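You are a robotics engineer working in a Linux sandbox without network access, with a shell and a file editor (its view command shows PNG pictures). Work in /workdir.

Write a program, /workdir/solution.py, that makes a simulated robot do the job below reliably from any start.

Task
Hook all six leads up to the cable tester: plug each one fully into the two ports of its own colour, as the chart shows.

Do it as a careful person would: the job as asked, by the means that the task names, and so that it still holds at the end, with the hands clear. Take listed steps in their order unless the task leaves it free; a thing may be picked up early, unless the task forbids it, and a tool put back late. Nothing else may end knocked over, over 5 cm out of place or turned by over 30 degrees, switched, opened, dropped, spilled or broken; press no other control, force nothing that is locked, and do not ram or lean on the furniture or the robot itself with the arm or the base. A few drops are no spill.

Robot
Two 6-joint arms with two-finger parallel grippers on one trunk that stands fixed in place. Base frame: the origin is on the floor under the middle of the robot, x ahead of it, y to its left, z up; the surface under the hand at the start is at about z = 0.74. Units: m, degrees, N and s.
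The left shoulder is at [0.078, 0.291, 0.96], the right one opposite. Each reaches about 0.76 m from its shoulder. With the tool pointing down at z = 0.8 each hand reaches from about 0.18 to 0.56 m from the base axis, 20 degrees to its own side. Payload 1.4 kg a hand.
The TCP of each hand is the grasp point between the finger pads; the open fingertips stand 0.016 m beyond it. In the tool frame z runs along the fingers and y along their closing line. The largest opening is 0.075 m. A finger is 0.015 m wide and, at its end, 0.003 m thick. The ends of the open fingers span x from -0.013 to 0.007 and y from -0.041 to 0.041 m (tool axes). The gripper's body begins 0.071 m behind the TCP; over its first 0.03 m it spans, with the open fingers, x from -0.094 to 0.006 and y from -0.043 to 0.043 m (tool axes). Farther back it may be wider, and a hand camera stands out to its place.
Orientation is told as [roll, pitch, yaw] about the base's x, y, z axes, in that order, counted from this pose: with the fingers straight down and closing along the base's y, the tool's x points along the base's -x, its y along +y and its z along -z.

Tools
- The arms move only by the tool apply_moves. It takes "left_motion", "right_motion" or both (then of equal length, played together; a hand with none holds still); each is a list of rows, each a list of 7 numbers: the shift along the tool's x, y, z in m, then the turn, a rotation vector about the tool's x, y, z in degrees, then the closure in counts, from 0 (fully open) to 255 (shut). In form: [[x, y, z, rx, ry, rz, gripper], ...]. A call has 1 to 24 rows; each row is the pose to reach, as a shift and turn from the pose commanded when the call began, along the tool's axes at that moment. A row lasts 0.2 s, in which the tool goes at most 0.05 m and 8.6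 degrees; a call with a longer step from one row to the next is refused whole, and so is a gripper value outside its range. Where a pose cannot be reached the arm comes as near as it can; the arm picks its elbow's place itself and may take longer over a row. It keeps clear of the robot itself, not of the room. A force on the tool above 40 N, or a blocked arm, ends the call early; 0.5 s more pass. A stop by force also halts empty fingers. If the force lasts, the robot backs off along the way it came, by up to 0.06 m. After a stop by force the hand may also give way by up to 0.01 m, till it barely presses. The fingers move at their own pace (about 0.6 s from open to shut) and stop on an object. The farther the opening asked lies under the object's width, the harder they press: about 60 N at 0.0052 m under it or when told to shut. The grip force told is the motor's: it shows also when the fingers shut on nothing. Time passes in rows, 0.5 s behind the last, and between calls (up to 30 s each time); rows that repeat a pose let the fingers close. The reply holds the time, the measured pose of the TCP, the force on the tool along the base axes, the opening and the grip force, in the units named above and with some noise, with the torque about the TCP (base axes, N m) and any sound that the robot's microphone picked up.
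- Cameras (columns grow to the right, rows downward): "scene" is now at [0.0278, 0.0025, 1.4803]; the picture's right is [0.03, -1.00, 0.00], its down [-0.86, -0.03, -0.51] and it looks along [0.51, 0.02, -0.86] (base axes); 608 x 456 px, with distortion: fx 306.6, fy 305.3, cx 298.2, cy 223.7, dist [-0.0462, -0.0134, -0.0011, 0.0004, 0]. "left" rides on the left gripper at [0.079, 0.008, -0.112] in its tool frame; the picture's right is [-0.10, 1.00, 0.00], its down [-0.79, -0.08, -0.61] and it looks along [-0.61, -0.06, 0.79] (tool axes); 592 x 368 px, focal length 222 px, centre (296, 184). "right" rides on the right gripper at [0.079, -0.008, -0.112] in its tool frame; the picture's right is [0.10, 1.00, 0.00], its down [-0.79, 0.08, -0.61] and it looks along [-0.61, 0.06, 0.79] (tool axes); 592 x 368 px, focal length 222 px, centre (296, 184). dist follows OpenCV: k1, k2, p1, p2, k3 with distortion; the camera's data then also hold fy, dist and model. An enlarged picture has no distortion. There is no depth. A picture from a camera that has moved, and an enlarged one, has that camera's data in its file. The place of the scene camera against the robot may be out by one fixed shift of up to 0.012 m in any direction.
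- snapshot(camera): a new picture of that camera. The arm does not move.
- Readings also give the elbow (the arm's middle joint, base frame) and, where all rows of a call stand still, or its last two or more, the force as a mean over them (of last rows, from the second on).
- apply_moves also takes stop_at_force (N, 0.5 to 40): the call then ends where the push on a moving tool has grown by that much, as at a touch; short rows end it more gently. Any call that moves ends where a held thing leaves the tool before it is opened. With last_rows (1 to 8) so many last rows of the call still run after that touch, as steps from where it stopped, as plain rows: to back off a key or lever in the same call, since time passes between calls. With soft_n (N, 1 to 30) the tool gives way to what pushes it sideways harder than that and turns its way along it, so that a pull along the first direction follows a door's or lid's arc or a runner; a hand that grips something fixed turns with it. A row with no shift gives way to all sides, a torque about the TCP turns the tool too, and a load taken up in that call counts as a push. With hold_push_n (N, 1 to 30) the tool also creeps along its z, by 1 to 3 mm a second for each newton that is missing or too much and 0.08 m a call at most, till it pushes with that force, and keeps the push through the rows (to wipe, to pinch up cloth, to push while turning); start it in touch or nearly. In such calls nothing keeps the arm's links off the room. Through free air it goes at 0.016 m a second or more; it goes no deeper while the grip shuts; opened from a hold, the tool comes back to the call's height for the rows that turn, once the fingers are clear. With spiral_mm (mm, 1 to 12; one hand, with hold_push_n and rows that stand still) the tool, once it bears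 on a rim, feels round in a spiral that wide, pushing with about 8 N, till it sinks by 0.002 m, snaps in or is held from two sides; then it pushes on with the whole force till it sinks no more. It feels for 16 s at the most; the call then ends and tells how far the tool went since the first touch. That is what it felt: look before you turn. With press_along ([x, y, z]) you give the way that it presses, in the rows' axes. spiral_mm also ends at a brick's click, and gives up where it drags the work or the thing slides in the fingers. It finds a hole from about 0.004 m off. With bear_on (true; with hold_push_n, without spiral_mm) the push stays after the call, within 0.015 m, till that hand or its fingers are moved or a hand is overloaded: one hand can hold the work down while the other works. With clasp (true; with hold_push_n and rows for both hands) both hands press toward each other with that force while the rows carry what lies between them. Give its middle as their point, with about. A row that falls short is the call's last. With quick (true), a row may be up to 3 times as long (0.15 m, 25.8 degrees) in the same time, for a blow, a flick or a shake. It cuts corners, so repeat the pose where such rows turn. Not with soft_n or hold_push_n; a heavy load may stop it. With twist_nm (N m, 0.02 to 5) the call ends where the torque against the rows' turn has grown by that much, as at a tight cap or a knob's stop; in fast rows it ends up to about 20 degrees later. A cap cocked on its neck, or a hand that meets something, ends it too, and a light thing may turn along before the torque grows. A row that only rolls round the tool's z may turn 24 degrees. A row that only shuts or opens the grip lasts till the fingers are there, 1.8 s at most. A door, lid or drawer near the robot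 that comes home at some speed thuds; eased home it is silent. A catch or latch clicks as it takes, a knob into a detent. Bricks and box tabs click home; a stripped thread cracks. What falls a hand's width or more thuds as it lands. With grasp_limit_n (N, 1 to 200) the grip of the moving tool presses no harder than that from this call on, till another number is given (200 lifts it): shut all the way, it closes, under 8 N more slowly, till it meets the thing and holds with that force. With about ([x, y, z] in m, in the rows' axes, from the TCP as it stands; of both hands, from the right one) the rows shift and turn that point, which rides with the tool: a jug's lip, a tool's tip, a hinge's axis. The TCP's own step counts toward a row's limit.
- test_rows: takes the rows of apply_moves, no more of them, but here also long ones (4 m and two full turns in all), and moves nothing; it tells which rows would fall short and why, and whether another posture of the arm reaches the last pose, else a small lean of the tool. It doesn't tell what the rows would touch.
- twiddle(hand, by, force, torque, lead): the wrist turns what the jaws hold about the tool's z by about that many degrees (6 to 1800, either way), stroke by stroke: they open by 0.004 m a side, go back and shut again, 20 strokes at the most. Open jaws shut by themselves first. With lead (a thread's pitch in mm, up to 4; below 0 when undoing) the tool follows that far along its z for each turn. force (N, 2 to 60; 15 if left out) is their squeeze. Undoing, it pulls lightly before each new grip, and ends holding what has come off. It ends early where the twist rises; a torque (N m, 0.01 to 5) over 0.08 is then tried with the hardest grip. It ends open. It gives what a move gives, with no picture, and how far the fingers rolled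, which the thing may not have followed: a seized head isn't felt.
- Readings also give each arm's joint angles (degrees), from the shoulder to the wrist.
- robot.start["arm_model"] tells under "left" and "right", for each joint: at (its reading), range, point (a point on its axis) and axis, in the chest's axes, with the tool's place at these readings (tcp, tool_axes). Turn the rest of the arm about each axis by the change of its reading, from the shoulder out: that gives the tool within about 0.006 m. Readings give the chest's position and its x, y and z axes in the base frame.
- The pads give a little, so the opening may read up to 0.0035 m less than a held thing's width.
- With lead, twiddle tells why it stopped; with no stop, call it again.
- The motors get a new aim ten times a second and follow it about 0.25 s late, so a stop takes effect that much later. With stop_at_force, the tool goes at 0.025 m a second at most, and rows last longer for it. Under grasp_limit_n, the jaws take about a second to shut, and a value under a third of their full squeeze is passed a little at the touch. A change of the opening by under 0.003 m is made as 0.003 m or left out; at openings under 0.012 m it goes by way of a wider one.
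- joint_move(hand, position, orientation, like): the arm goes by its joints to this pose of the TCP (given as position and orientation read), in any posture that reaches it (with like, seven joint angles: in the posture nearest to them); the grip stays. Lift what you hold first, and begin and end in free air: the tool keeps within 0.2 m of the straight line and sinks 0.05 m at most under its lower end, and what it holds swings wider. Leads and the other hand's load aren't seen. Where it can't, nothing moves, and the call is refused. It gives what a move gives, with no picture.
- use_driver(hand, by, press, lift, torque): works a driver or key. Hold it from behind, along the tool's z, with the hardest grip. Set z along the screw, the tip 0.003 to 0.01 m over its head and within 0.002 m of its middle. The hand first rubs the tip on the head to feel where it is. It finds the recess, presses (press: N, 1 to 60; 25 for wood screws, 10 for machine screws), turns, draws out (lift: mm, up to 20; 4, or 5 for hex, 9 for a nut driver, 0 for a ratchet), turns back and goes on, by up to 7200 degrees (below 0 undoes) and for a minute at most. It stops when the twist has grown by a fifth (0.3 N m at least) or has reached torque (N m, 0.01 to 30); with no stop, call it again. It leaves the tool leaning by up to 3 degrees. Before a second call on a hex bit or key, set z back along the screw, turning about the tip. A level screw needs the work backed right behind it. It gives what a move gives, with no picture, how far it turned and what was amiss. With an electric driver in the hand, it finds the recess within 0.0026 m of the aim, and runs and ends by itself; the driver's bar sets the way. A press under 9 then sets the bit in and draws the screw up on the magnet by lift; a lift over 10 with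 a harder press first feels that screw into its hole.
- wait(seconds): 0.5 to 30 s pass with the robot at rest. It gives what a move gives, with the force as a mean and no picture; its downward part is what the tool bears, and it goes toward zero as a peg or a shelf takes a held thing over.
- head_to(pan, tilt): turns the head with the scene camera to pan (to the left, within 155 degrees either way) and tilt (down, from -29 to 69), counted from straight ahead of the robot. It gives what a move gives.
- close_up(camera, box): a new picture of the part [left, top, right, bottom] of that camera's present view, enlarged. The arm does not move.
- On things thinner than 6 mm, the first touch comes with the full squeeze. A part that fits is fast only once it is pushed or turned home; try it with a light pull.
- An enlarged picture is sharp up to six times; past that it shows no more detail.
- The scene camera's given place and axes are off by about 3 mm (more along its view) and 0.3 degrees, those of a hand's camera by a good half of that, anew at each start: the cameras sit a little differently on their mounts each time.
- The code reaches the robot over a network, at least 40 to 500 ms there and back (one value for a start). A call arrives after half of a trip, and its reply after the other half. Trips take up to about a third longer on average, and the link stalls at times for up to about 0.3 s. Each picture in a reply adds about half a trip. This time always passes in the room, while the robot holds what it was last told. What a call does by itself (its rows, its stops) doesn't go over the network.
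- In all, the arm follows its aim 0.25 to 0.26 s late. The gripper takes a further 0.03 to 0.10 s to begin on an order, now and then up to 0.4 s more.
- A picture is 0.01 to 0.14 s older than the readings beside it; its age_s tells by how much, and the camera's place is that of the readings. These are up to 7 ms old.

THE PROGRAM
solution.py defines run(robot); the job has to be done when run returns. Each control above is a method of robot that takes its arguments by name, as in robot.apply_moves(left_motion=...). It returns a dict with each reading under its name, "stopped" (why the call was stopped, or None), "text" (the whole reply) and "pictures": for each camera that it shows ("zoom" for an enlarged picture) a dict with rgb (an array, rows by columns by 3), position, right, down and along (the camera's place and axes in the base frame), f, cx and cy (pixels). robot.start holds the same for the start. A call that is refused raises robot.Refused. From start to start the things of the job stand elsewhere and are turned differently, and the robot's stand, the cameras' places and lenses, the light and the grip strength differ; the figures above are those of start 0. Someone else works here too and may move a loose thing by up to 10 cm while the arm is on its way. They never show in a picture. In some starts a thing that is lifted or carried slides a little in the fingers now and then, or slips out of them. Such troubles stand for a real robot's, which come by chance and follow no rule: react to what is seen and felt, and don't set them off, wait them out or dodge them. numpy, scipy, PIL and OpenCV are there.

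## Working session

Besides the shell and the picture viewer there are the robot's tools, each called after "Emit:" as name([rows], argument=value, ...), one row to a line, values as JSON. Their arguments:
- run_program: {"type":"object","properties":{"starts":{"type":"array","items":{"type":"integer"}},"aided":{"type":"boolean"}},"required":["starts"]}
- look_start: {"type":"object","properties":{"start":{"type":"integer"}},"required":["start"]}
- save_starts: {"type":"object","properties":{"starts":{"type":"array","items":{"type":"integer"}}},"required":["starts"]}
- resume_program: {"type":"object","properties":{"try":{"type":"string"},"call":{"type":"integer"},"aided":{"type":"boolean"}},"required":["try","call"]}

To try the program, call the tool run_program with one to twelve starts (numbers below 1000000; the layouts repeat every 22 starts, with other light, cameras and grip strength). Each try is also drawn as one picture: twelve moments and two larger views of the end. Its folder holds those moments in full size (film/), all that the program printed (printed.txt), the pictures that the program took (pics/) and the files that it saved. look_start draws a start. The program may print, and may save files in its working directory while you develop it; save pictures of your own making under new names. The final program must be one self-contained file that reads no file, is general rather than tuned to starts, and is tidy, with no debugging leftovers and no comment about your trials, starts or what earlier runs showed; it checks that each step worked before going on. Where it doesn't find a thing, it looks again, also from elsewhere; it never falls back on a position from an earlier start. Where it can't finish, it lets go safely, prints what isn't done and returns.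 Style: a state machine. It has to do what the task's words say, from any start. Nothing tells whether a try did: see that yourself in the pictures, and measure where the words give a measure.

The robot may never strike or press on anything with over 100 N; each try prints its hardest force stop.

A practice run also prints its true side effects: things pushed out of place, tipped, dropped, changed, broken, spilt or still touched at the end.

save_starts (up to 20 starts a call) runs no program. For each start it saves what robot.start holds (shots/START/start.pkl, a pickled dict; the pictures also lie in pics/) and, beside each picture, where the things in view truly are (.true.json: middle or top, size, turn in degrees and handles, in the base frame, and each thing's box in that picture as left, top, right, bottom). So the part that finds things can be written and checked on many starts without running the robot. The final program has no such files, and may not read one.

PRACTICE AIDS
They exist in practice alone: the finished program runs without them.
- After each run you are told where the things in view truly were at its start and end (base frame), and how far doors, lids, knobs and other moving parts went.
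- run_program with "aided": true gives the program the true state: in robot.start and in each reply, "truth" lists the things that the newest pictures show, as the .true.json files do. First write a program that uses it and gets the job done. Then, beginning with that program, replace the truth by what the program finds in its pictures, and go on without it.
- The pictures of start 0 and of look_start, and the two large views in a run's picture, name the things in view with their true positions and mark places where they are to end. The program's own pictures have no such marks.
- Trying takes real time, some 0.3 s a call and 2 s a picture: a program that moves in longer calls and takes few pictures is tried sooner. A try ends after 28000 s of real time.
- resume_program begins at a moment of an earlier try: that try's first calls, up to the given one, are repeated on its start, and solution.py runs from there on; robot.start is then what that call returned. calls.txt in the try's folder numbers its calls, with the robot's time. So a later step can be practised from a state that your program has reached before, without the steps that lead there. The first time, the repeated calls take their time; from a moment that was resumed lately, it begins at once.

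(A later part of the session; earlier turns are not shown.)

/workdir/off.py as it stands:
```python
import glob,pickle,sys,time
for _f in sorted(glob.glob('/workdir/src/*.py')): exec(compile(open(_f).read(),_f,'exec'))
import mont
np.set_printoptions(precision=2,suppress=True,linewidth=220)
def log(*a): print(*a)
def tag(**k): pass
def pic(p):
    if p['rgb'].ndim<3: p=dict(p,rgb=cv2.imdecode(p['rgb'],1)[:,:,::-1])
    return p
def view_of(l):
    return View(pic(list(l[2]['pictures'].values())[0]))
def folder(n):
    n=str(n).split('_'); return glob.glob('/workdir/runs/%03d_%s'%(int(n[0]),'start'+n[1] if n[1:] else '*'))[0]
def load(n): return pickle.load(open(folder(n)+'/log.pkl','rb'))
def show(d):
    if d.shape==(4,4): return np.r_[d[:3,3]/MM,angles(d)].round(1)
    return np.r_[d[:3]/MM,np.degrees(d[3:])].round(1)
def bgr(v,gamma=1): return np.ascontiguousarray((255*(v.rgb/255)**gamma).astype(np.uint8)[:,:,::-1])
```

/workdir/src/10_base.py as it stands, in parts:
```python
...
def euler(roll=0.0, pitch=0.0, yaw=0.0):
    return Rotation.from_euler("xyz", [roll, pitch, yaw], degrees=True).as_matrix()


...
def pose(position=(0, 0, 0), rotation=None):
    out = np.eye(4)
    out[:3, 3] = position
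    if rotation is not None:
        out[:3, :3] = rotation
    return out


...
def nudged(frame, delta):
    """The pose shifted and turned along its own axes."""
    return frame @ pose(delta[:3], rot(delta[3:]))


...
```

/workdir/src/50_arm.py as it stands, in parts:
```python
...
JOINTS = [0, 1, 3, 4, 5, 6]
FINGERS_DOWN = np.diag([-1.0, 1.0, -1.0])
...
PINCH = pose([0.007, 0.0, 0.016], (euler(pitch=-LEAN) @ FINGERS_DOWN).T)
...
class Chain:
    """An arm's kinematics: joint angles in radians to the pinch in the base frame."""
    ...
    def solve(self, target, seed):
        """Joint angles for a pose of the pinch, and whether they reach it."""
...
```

View /workdir/v/a.png

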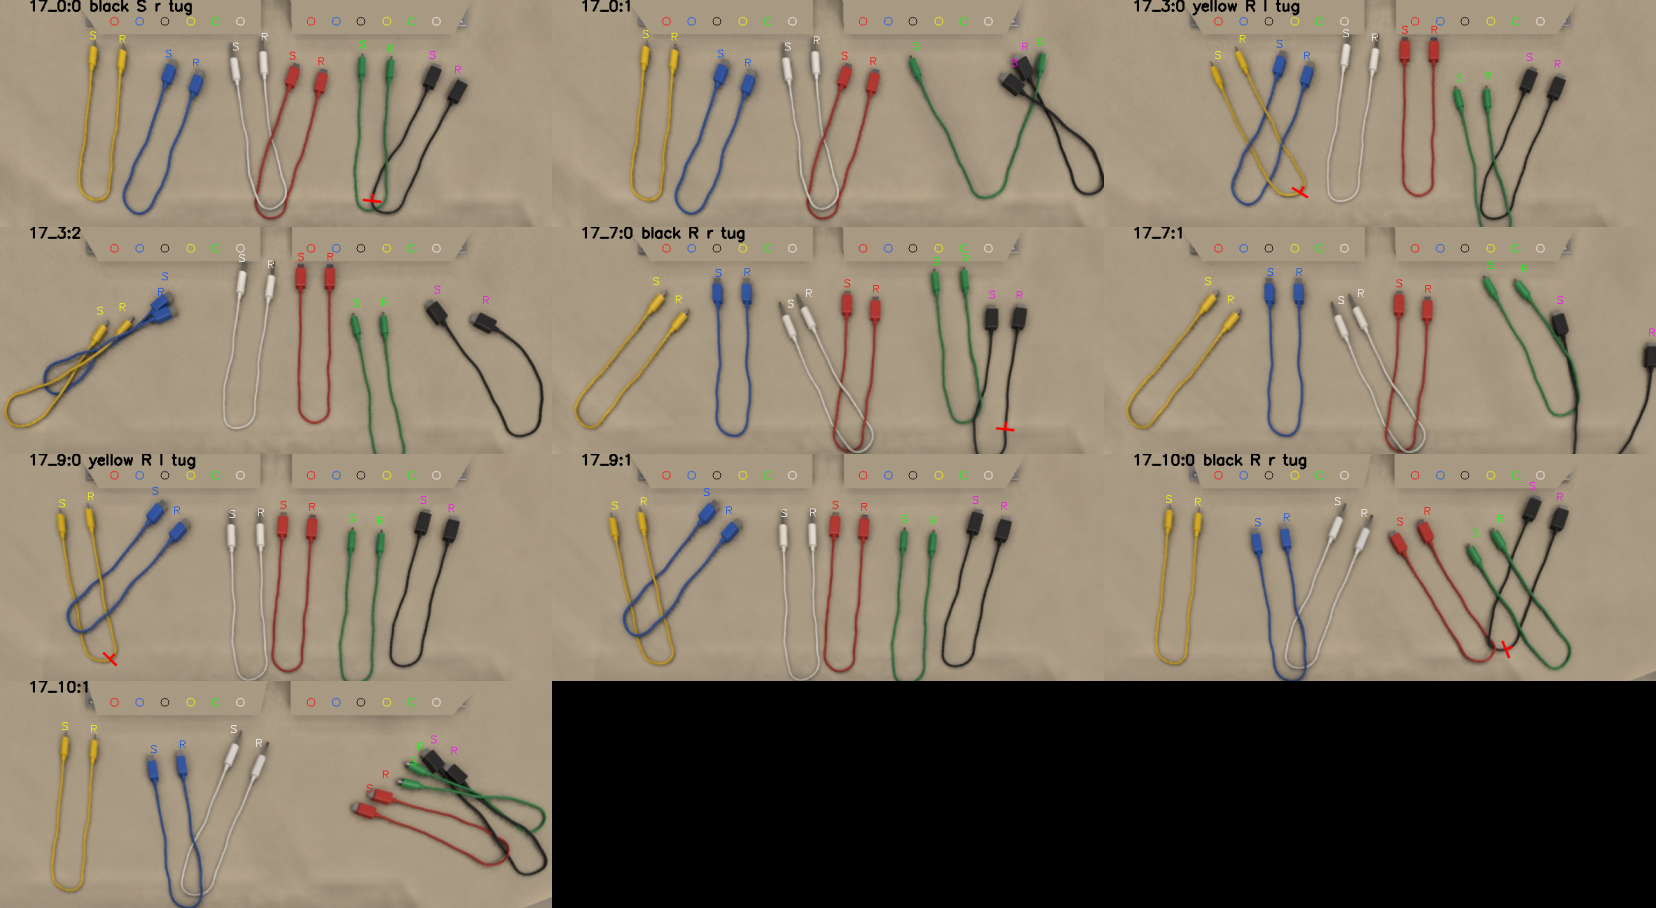

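```bash
cd /workdir && cat > t20.py <<'E'
from off import *
def track(r):
    L=load(r); out={}
    for side in ('left','right'):
        ch=Chain(L[0][2],side); T=None; rec=[]; q=ch.home
        for i,(n,k,rep,t) in enumerate(L):
            if 'left_position' not in rep: continue
            tool=pose(rep[side+'_position'],euler(*rep[side+'_orientation'])@FINGERS_DOWN)
            if n=='joint_move' and k['hand']==side: T=pose(k['position'],euler(*k['orientation'])@FINGERS_DOWN)
            elif n=='apply_moves' and side+'_motion' in k and T is not None:
                row=np.array(k[side+'_motion'][-1]); T=nudged(T,np.r_[row[:3],np.radians(row[3:6])])
                if rep['stopped'] or 'out of reach' in rep['text']: T=None; continue
            else: continue
            read=ch.solve(tool@PINCH,np.radians(rep[side+'_joint angles'])[JOINTS])[0]; cmd=ch.solve(T@PINCH,read)[0]
            rec.append((i,np.degrees(cmd),np.degrees(read),np.degrees(read-q),rep[side+'_force'])); q=read
        out[side]=rec
    return out
if __name__=='__main__':
    for s in (0,1,3,5,8,10):
        o=track('15_%d'%s)
        for side,rec in o.items():
            gap=np.array([r[1]-r[2] for r in rec]); mv=np.array([r[3] for r in rec]); small=np.abs(mv).max(1)<12
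            up=[np.median(gap[small&(mv[:,j]>.25),j]) for j in range(6)]; dn=[np.median(gap[small&(mv[:,j]<-.25),j]) for j in range(6)]
            print(s,side[0],'band',(np.array(up)-dn)/2,'sag',(np.array(up)+dn)/2)
    for r in track('15_1')['left']:
        if 305<r[0]<340: print(r[0],r[1]-r[2],r[3],r[4])
E
python3 t20.py 2>/dev/null
```

```text
0 l band [0.03 0.2  0.12 0.44 0.42 0.46] sag [-0.01  0.04 -0.05 -0.26  0.18  0.04]
0 r band [ 0.03  0.16  0.08 -0.25  0.22  0.44] sag [-0.02  0.06 -0.07 -0.81 -0.14 -0.06]
1 l band [ 0.18  0.49 -0.07  0.37  0.47  0.43] sag [ 0.15 -0.3  -0.19 -0.11  0.03  0.13]
1 r band [ 0.1   0.54  0.16 -0.17  0.32  0.46] sag [ 0.08 -0.36 -0.03 -0.83  0.02  0.03]
3 l band [0.04 0.37 0.04 0.01 0.35 0.45] sag [-0.01 -0.2  -0.03 -0.42 -0.04  0.01]
3 r band [ 0.05  0.23  0.1  -0.85  0.35  0.45] sag [-0.03 -0.03 -0.09 -1.42  0.06 -0.05]
5 l band [0.08  nan 0.2  0.07 0.3  0.47] sag [ 0.06   nan  0.01 -0.5   0.08  0.01]
5 r band [ 0.02  0.19  0.09 -0.32  0.29  0.34] sag [ 0.02  0.07 -0.06 -0.81  0.09 -0.08]
8 l band [0.1  0.45 0.05 0.34 0.24 0.44] sag [-0.   -0.28 -0.09 -0.08 -0.05  0.01]
8 r band [ 0.02  0.22  0.13 -0.22  0.3   0.38] sag [-0.01 -0.   -0.13 -0.91  0.09 -0.02]
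10 l band [0.08 0.26 0.07 0.28 0.4  0.43] sag [ 0.02 -0.03 -0.01 -0.28  0.06 -0.04]
10 r band [0.04 0.19 0.11 0.35 0.3  0.48] sag [ 0.02  0.04 -0.09 -0.24  0.04 -0.02]
306 [ 0.41 -0.75 -0.05 -0.29 -0.83  0.67] [ 0.2  -0.01 -0.18 -0.46  0.03  0.13] [-1.3, 1.2, 1.9]
307 [ 0.67 -0.35 -0.02 -0.4   0.72  0.77] [ 33.24  34.81 -80.17  55.91  41.56  58.33] [-0.5, 0.2, 1.7]
310 [ 0.46 -0.62 -0.03  0.79 -0.67 -0.28] [-0.89  2.24 -4.45  2.63 -0.37 -1.13] [-4.6, 4.9, 1.4]
312 [ 0.56 -1.33  1.27 -0.36 -0.64  0.74] [ 0.18  0.13 -1.3   1.02 -0.02  0.08] [-3.1, 4.7, -0.6]
314 [ 0.58 -1.08  0.06 -0.2  -0.43  1.06] [ 0.41 -0.21  0.42 -0.49 -0.15  0.04] [4.2, -5.6, -1.6]
316 [ 0.74 -1.07 -0.25  0.85  0.27  1.12] [-0.05 -0.13 -0.62  1.14  0.11  0.05] [1.8, -1.3, -2.4]
318 [ 0.67 -0.92  0.22  0.34  0.5   0.71] [ 0.06  0.19 -1.57  1.25  0.13  0.41] [-3.4, 3.3, -1.1]
320 [ 0.56 -0.73  0.1  -0.59  0.36  0.68] [ 0.21 -0.05  0.9  -1.07  0.21  0.08] [2.0, -2.0, 0.6]
323 [ 0.2  -1.2   0.87 -3.31  2.81  0.02] [ -1.86   7.11 -13.2    8.99  -4.82  -1.7 ] [-9.1, 4.6, -0.4]
325 [ 0.43 -1.28  0.57 -1.15  0.41  0.62] [  2.52  -8.96  18.66 -11.68   4.96   2.31] [4.8, -5.0, -2.1]
326 [ 0.5  -0.84 -0.45 -0.13 -0.54  0.62] [-0.07 -0.45  1.06 -1.05 -0.   -0.  ] [3.5, -6.0, -1.2]
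329 [ 0.43 -0.42  0.05  0.41 -0.61 -0.3 ] [-1.56  1.97 -4.71  2.83 -1.46 -1.05] [-5.3, 5.6, 0.7]
331 [ 0.6  -0.86  0.03 -0.37 -0.4   0.67] [ 0.02 -0.01 -0.13 -0.52 -0.09  0.07] [1.8, -5.6, -0.7]
333 [ 0.48 -0.92 -0.31  0.89  0.21  0.84] [ 0.29 -0.12 -0.27  0.88  0.06  0.12] [2.2, -2.6, -2.0]
335 [ 0.67 -0.63 -0.43  0.83  0.76  0.75] [ 0.25  0.15 -1.35  1.22 -0.01  0.3 ] [-1.5, 2.1, -0.8]
337 [ 0.35 -0.07 -1.05 -1.17  0.82 -0.25] [-0.96  1.73 -2.39  0.72  0.14 -0.92] [-8.5, 7.5, 1.7]
```

```bash
cd /workdir && ls && wc -l src/* && cat mk.sh && cat ed.py && cat src/10_base.py src/20_*.py
```

```text
__pycache__
an1.py
an2.py
an3.py
an4.py
an5.py
an6.py
an7.py
dev.py
draw.py
ed.py
exp.py
exp_insert.py
geo0.py
geo1.py
kin.py
lg.sh
lib0.py
mk.sh
mont.py
off.py
old
pics
pics.py
replay.py
res4.pkl
rev.py
runs
rv.py
setup_exp.py
shots
sm.sh
solution.py
src
start0
t1.py
t10.py
t11.py
t12.py
t13.py
t14.py
t15.py
t16.py
t17.py
t18.py
t19.py
t2.py
t20.py
t3.py
t4.py
t5.py
t6.py
t7.py
t8.py
t9.py
v
vis0.py
x16.py
x17.py
   95 src/10_base.py
   64 src/20_things.py
  192 src/30_panel.py
   72 src/40_plug.py
  280 src/50_arm.py
  178 src/55_table.py
   44 src/60_head.py
  321 src/70_plan.py
  378 src/80_job.py
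 1624 total
#!/bin/bash
cd /workdir
cat src/*.py "$@" dev.py > solution.py
python3 -m py_compile solution.py
def sub(path,*pairs):
    path='/workdir/src/'+path; s=open(path).read()
    for a,b in zip(pairs[::2],pairs[1::2]):
        if isinstance(a,tuple):
            assert s.count(a[0])==1,(path,s.count(a[0]),a[0])
            i=s.index(a[0]); j=len(s) if a[1] is None else s.index(a[1],i+1); s=s[:i]+b+s[j:]; continue
        assert s.count(a)==1,(path,s.count(a),a)
        s=s.replace(a,b)
    open(path,'w').write(s)
import cv2
import numpy as np
from scipy.spatial.transform import Rotation

MM = 0.001
UP = np.array([0.0, 0.0, 1.0])


# --------------------------------------------------------------------------
# Poses (4 x 4 matrices)
# --------------------------------------------------------------------------

def rot(vector):
    """Rotation matrix of a rotation vector in radians."""
    return cv2.Rodrigues(np.asarray(vector, float))[0]


def rotvec(matrix):
    return Rotation.from_matrix(matrix[:3, :3]).as_rotvec()


def euler(roll=0.0, pitch=0.0, yaw=0.0):
    return Rotation.from_euler("xyz", [roll, pitch, yaw], degrees=True).as_matrix()


def angles(matrix):
    """Roll, pitch and yaw in degrees."""
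    m = matrix
    return np.degrees([np.arctan2(m[2, 1], m[2, 2]), -np.arcsin(np.clip(m[2, 0], -1, 1)),
                       np.arctan2(m[1, 0], m[0, 0])])


def heading(frame):
    return float(np.degrees(np.arctan2(frame[1, 0], frame[0, 0])))


def pose(position=(0, 0, 0), rotation=None):
    out = np.eye(4)
    out[:3, 3] = position
    if rotation is not None:
        out[:3, :3] = rotation
    return out


def level(place, height, yaw):
    """The level pose with this heading at a height over a place."""
    return pose([place[0], place[1], height], euler(yaw=yaw))


def at_height(frame, height):
    return shifted(frame, [0, 0, height - frame[2, 3]])


def inv(frame):
    return pose(-frame[:3, :3].T @ frame[:3, 3], frame[:3, :3].T)


def apply(frame, points):
    return np.asarray(points, float) @ frame[:3, :3].T + frame[:3, 3]


def apply_each(frames, points):
    return points @ frames[:, :3, :3].transpose(0, 2, 1) + frames[:, None, :3, 3]


def shifted(frame, shift):
    """The pose moved along the outer frame's axes."""
    return pose(shift) @ frame


def nudged(frame, delta):
    """The pose shifted and turned along its own axes."""
    return frame @ pose(delta[:3], rot(delta[3:]))


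def offset(frame, other):
    """The nudge that takes one pose to the other."""
    between = inv(frame) @ other
    return np.r_[between[:3, 3], rotvec(between)]


def spread(mm, degrees):
    """Six standard deviations of a pose, in metres and radians."""
    return np.r_[np.broadcast_to(mm, 3) * MM, np.radians(np.broadcast_to(degrees, 3))]


def unit(vectors):
    vectors = np.asarray(vectors, float)
    return vectors / (np.linalg.norm(vectors, axis=-1, keepdims=True) + 1e-12)


def wrap(degrees):
    return (degrees + 180.0) % 360.0 - 180.0


# --------------------------------------------------------------------------
# The things of the job. The world frame is the tester's: its origin lies on
# the table, midway along the front of the two boxes; x goes into the ports.
# --------------------------------------------------------------------------

COLOURS = ("red", "blue", "black", "yellow", "green", "white")
BOXES = {"SEND": 0.175, "RETURN": -0.175}
BOX_WIDTH, BOX_HEIGHT, BOX_DEPTH = 0.286, 0.088, 0.1
PORT_HEIGHT = 0.042
CABLE_LENGTH = 0.47
TABLE_HEIGHT = 0.74
BEHIND_BOXES = np.array([[0.07, -0.32, 0.0], [0.3, 0.32, 0.12]])    # the tester's own case and the chart
PORTS = {(colour, box): np.array([0.0, middle + 0.1125 - 0.045 * i, PORT_HEIGHT])
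         for box, middle in BOXES.items() for i, colour in enumerate(COLOURS)}
PAINT = {"red": (150, 42, 38), "blue": (42, 70, 130), "black": (42, 40, 40),
         "yellow": (160, 130, 35), "green": (42, 115, 60), "white": (165, 160, 158),
         "grey": (108, 108, 113), "plate": (138, 138, 143),
         "table": (135, 123, 105), "finger": (50, 48, 48)}


class PlugKind:
    """A plug's shape. Its frame sits at the body's front, x along the pin."""

    def __init__(self, length, width, height, pin, is_round=False):
        self.length, self.width, self.height, self.pin = np.array([length, width, height, pin]) * MM
        self.is_round = is_round
        bevel = (0.8 if is_round else 1.5) * MM
        turn = np.linspace(0, 2 * np.pi, 32, endpoint=False) + np.pi / 32
        ring = np.c_[0 * turn, np.cos(turn), np.sin(turn)]
        core = (ring if is_round else np.sign(ring)) * (np.array([0, self.width, self.height]) / 2 - bevel)
        self.body = np.vstack([core + bevel * np.cos(a) * ring + [x + side * bevel * np.sin(a), 0, 0]
                               for x, side in ((-bevel, 1), (bevel - self.length, -1))
                               for a in np.radians([0, 25, 55, 90])])
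        self.sleeve = np.vstack([ring * 3.9 * MM - [self.length, 0, 0],
                                 ring * 3.0 * MM - [self.length + 10 * MM, 0, 0]])
        self.middle = np.array([-self.length / 2, 0, 0])
        self.tail = np.array([-self.length - 10 * MM, 0, 0])


PLUGS = {"red": PlugKind(32, 18, 12, 9), "blue": PlugKind(30, 16, 14, 13),
         "black": PlugKind(34, 21, 12, 8), "yellow": PlugKind(32, 12, 12, 12, True),
         "green": PlugKind(32, 13, 13, 8, True), "white": PlugKind(38, 14, 14, 28, True)}


def other_box(box):
    return next(name for name in BOXES if name != box)


def box_block(box):
    """The lowest and the highest corner of a box."""
    return np.array([[0, BOXES[box] - BOX_WIDTH / 2, 0], [BOX_DEPTH, BOXES[box] + BOX_WIDTH / 2, BOX_HEIGHT]])


def plug_block(colour, box):
    """The lowest and the highest corner of a plug that sits in its port."""
    kind = PLUGS[colour]
    half = np.array([0, kind.width, kind.height]) / 2
    return PORTS[colour, box] + np.array([kind.tail - half, half])


def corners(block):
    return np.stack(np.meshgrid(*block.T), -1).reshape(-1, 3)
```

```bash
cd /workdir && cat src/30_*.py src/40_*.py
```

```text
# --------------------------------------------------------------------------
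# Pictures, and the camera's pose from the pattern round the ports
# --------------------------------------------------------------------------

class View:
    """A picture, its lens and the camera's pose as the robot reads it."""

    def __init__(self, picture):
        self.rgb = np.asarray(picture["rgb"], np.float32)
        self.size = np.array(self.rgb.shape[1::-1])
        self.focal = np.array([picture["f"], picture.get("fy", picture["f"])])
        self.centre = np.array([picture["cx"], picture["cy"]]) - 0.5
        self.dist = picture.get("dist")
        axes = np.array([picture[name] for name in ("right", "down", "along")]).T
        self.read = pose(picture["position"], Rotation.from_matrix(axes).as_matrix())

    def project(self, points):
        """Pixels of points given in the camera's frame."""
        xy = points[..., :2] / np.maximum(points[..., 2:], 0.005)
        if self.dist is not None:
            k1, k2, p1, p2, k3 = self.dist
            x, y = xy[..., 0], xy[..., 1]
            r2 = np.minimum(x * x + y * y, 2.2)
            gain = 1 + r2 * (k1 + r2 * (k2 + r2 * k3))
            xy = np.stack([x * gain + 2 * p1 * x * y + p2 * (r2 + 2 * x * x),
                           y * gain + p1 * (r2 + 2 * y * y) + 2 * p2 * x * y], -1)
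        return xy * self.focal + self.centre

    def project_each(self, to_cameras, points):
        """Pixels of the same points under each of many poses."""
        return self.project(apply_each(to_cameras, points))

    def holds(self, pixels, margin=0):
        return np.all((pixels >= margin) & (pixels <= self.size - 1 - margin), axis=-1)

    def box_around(self, pixel, zoom):
        """The part of this view that a close-up of the given power would show."""
        half = self.size / zoom / 2
        middle = np.clip(pixel, half, self.size - half)
        return [int(round(x)) for x in np.r_[middle - half, middle + half]]


def sample(image, pixels):
    flat = np.clip(pixels, -9, 4000).astype(np.float32).reshape(-1, 2)
    grid = np.pad(flat, ((0, 1024 - len(flat) % 1024), (0, 0))).reshape(-1, 1024, 2)
    out = cv2.remap(image, grid, None, cv2.INTER_LINEAR, borderMode=cv2.BORDER_REPLICATE)
    return out.reshape((-1,) + image.shape[2:])[:len(flat)].reshape(pixels.shape[:-1] + image.shape[2:])


def ramp(value, low, high):
    return np.clip((value - low) / (high - low), 0, 1)


def log_colour(rgb):
    return np.log(np.asarray(rgb, np.float32) + 12)


def hue_likeness(rgb, colour):
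    """How much pixels look red, blue, green or yellow, from 0 to 1."""
    r, g, b = rgb[..., 0], rgb[..., 1], rgb[..., 2]
    level = np.maximum(np.maximum(r, g), b) + 12
    if colour == "red":
        return ramp((r - np.maximum(g, b)) / level, 0.22, 0.44)
    if colour == "blue":
        return ramp((b - np.maximum(r, g)) / level, 0.09, 0.25)
    if colour == "green":
        return ramp((g - np.maximum(r, b)) / level, 0.09, 0.25)
    return ramp((np.minimum(r, g) - b) / level, 0.27, 0.43)


def edge_centres(windows):
    """Where the colour changes in profiles sampled each half pixel, from their middles."""
    light = (windows / 255) ** 2.2
    change = light[:, -3:].mean(1) - light[:, :3].mean(1)
    slope = np.maximum(np.einsum("nmc,nc->nm", np.diff(light, axis=1), change), 0) ** 2 + 1e-18
    places = (np.arange(slope.shape[1]) - (slope.shape[1] - 1) / 2) / 2
    return slope @ places / slope.sum(1)


class Edges:
    """Model points with the places where their edges were found in a view."""

    def __init__(self, view, points, found, normals, weights):
        self.view, self.points, self.found, self.normals, self.weights = view, points, found, normals, weights

    def misses(self, to_camera):
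        return ((self.view.project(apply(to_camera, self.points)) - self.found) * self.normals).sum(1)


def fit_edges(views, find, to_camera, start, prior, doubt, reaches):
    """Robust pose fit. Returns the pose, its information matrix and the points that agree."""
    current = start
    for reach in reaches:
        edges = [find(view, to_camera(current), reach) for view in views]
        trust = np.concatenate([e.weights for e in edges])

        def misses(frame):
            return np.concatenate([e.misses(to_camera(frame)) for e in edges])

        for step in range(4):
            miss = misses(current)
            slope = np.stack([(misses(nudged(current, d)) - miss) / 1e-5 for d in np.eye(6) * 1e-5], 1)
            weight = trust / (1 + (miss / max(0.45, reach * 0.6 ** (step + 1))) ** 2) ** 2 / 0.5 ** 2
            information = slope.T @ (slope * weight[:, None])
            pull = offset(current, prior) / doubt ** 2 - slope.T @ (weight * miss)
            current = nudged(current, np.linalg.solve(information + np.diag(doubt ** -2.0), pull))
    return current, information, np.vstack([e.points for e in edges])[np.abs(misses(current)) < 0.9]


class Outline:
    """Points on known edges, each with its direction and the colour step across it."""

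    def __init__(self, segments):
        rows = [(a + (b - a) * (i + 1) / (count + 1), unit(b - a), log_colour(PAINT[outer]) - log_colour(PAINT[inner]))
                for a, b, inner, outer, count in segments for i in range(count)]
        self.points, self.ways, self.steps = (np.array(column) for column in zip(*rows))

    def seen(self, view, to_camera):
        """The points' pixels, and the outward normals of the edges there."""
        pixels = view.project(apply(to_camera, self.points))
        way = unit(view.project(apply(to_camera, self.points + self.ways * MM)) - pixels)
        return pixels, np.c_[way[:, 1], -way[:, 0]]

    def find(self, view, to_camera, reach):
        pixels, normals = self.seen(view, to_camera)
        along = np.arange(-reach - 3, reach + 3.01, 0.5)
        profile = sample(view.rgb, pixels[:, None] + along[None, :, None] * normals[:, None])
        logs, end = log_colour(profile), len(along) - 6
        step = sum(logs[:, 6 + k:end + k] - logs[:, 6 - k:end - k] for k in (2, 3, 4, 5)) / 4
        size = np.linalg.norm(self.steps, axis=1)[:, None]
        like = np.einsum("nmc,nc->nm", step, self.steps) / size
        unlike = np.sqrt(np.maximum((step ** 2).sum(-1) - like ** 2, 0))
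        score = (np.minimum(like, 2.6 * size - like) - unlike) / size
        in_view = view.holds(pixels, 5) & (apply(to_camera, self.points)[:, 2] > 0.03)
        keep = np.flatnonzero((score.max(1) > 0.3) & in_view)
        best = score.argmax(1)[keep]
        place = along[best + 6] + edge_centres(profile[keep[:, None], best[:, None] + np.arange(13)])
        return Edges(view, self.points[keep], pixels[keep] + place[:, None] * normals[keep], normals[keep],
                     np.minimum(size[keep, 0] / 0.8, 1) ** 2)


def port_outline():
    segments = []
    for (colour, _), port in PORTS.items():
        for half, low, high, *look in ((19, -19, 25, colour, "grey", 7), (12, -11, 11.3, "plate", colour, 4)):
            corners = port + np.array([[0, -half, low], [0, half, low], [0, half, high], [0, -half, high]]) * MM
            segments += [(a, b, *look) for a, b in zip(corners, np.roll(corners, -1, axis=0))]
    return Outline(segments)


PORT_OUTLINE = port_outline()
ON_PAINT = np.array([[0, y, z] for y, z in ((-15, -15), (15, -15), (-15.5, 0), (15.5, 0),
                                            (-13, 18), (0, 18), (13, 18))]) * MM
OFF_PAINT = np.array([[0, y, z] for y, z in ((-24, 3), (24, 3), (0, -25), (0, 31), (-7, 6), (7, 6))]) * MM


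def best_panel_pose(view, to_cameras):
    """Index of the world-to-camera pose that lays the coloured squares best on the picture."""
    soft = cv2.GaussianBlur(view.rgb, (0, 0), 0.8)
    score = 0
    for colour in ("red", "blue", "yellow", "green"):
        likeness = cv2.GaussianBlur(hue_likeness(soft, colour), (0, 0), 1.0)
        ports = np.array([PORTS[colour, box] for box in BOXES])[:, None]
        for points, weight in ((ON_PAINT, 1.0), (OFF_PAINT, -0.7)):
            pixels = view.project_each(to_cameras, (ports + points).reshape(-1, 3))
            score = score + weight * (sample(likeness, pixels) * view.holds(pixels)).sum(1)
    return int(np.argmax(score))


def pose_grid(shifts, turns):
    """All poses made of the listed shifts and turns (degrees) along and about x, y and z."""
    grid = np.stack(np.meshgrid(*shifts, *turns, indexing="ij"), -1).reshape(-1, 6).astype(float)
    poses = np.tile(np.eye(4), (len(grid), 1, 1))
    poses[:, :3, :3] = Rotation.from_rotvec(grid[:, 3:], degrees=True).as_matrix()
    poses[:, :3, 3] = grid[:, :3]
    return poses


def span(reach, step):
    return np.arange(-round(reach / step), round(reach / step) + 1) * step


def search_camera(view, camera):
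    """A rough pose of a hand camera whose given pose may be many degrees out."""
    to_camera = inv(camera)
    for grid in (pose_grid([0, 0, 0], [span(10, 0.8), span(10, 0.8), span(9, 3)]),
                 pose_grid([span(0.024, 0.006), 0, span(0.021, 0.007)], [span(1, 0.5), span(6, 0.6), span(2, 1)])):
        choices = grid @ to_camera
        to_camera = choices[best_panel_pose(view, choices)]
    return inv(to_camera)


# --------------------------------------------------------------------------
# A plug's pose from its outline in a hand camera's picture
# --------------------------------------------------------------------------

def inside(polygon, pixels, margin):
    hull = cv2.convexHull(polygon.astype(np.float32))
    return np.array([cv2.pointPolygonTest(hull, (float(x), float(y)), True) > -margin for x, y in pixels])


class Silhouette:
    """The outline of a plug's body."""

    def __init__(self, colour):
        self.colour, self.kind = colour, PLUGS[colour]

    def rim(self, view, to_camera):
        """Model points spread evenly along the outline, their pixels and outward normals."""
        pixels = view.project(apply(to_camera, self.kind.body))
        hull = cv2.convexHull(pixels.astype(np.float32), returnPoints=False)[:, 0]
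        hull = np.r_[hull, hull[0]]
        sides = np.diff(pixels[hull], axis=0)
        run = np.r_[0, np.cumsum(np.linalg.norm(sides, axis=1))]
        places = (np.arange(96) + 0.5) / 96 * run[-1]
        points = np.stack([np.interp(places, run, column) for column in self.kind.body[hull].T], 1)
        way = unit(sides[np.searchsorted(run, places) - 1])
        pixels = view.project(apply(to_camera, points))
        tail = np.vstack([self.kind.sleeve, self.kind.sleeve - [0.015, 0, 0]])
        free = ~inside(view.project(apply(to_camera, tail)), pixels, 2)
        return points[free], pixels[free], np.c_[way[:, 1], -way[:, 0]][free]

    def contrast(self, inner, outer):
        """How much two colours look like the plug and something else next to it, from 0 to 1."""
        if self.colour not in ("black", "white"):
            return np.maximum(hue_likeness(inner, self.colour) - hue_likeness(outer, self.colour), 0)
        inner, outer = log_colour(inner), log_colour(outer)
        step = (outer - inner).max(-1) if self.colour == "black" else (inner - outer).max(-1)
        return ramp(step, 0.05, 0.45) * (1 - ramp(np.ptp(inner, axis=-1), 0.25, 0.4))

    def find(self, view, to_camera, reach):
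        points, pixels, normals = self.rim(view, to_camera)
        along = np.arange(-reach - 3, reach + 3.01, 0.5)
        profile = sample(view.rgb, pixels[:, None] + along[None, :, None] * normals[:, None])
        end = len(along) - 6
        inner, outer = (sum(profile[:, 6 + k:end + k] for k in side * np.array([2, 3, 4, 5])) / 4 for side in (-1, 1))
        sharp = np.linalg.norm(log_colour(inner) - log_colour(outer), axis=-1)
        score = self.contrast(inner, outer)
        keep = np.flatnonzero((score.max(1) > 0.3) & view.holds(pixels, 4))
        best = (score * sharp).argmax(1)[keep]
        place = along[best + 6] + edge_centres(profile[keep[:, None], best[:, None] + np.arange(13)])
        return Edges(view, points[keep], pixels[keep] + place[:, None] * normals[keep], normals[keep],
                     score.max(1)[keep])

    def search(self, view, to_camera, guess, grid):
        """The best of the poses made by shifting and turning the guess about the plug's middle, and its score."""
        points, _, normals = self.rim(view, to_camera @ guess)
        choices = guess @ pose(self.kind.middle) @ grid @ pose(-self.kind.middle)
        pixels = view.project_each(to_camera @ choices, points)
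        lengths = np.linalg.norm(pixels - np.roll(pixels, 1, axis=1), axis=2)
        lengths = np.minimum(lengths / np.median(lengths), 1.5)
        across = normals * 0.9 * MM * view.focal[0] / (to_camera @ guess)[2, 3]
        scores = (self.contrast(sample(view.rgb, pixels - across), sample(view.rgb, pixels + across)) * lengths).mean(1)
        best = np.argmax(scores - 6 * np.linalg.norm(grid[:, :3, 3], axis=1))
        return choices[best], scores[best]

    def fit(self, view, to_camera, guess, grid, doubt):
        """The plug's pose, and the share of its outline that the picture bears out."""
        start, _ = self.search(view, to_camera, guess, grid)
        plug, _, agreeing = fit_edges([view], self.find, lambda p: to_camera @ p, start, guess, doubt, (8, 5, 3, 2))
        tag(mount=inv(to_camera), guess=guess, fit=plug, colour=self.colour)
        return plug, len(agreeing) / len(self.rim(view, to_camera @ plug)[0])
```

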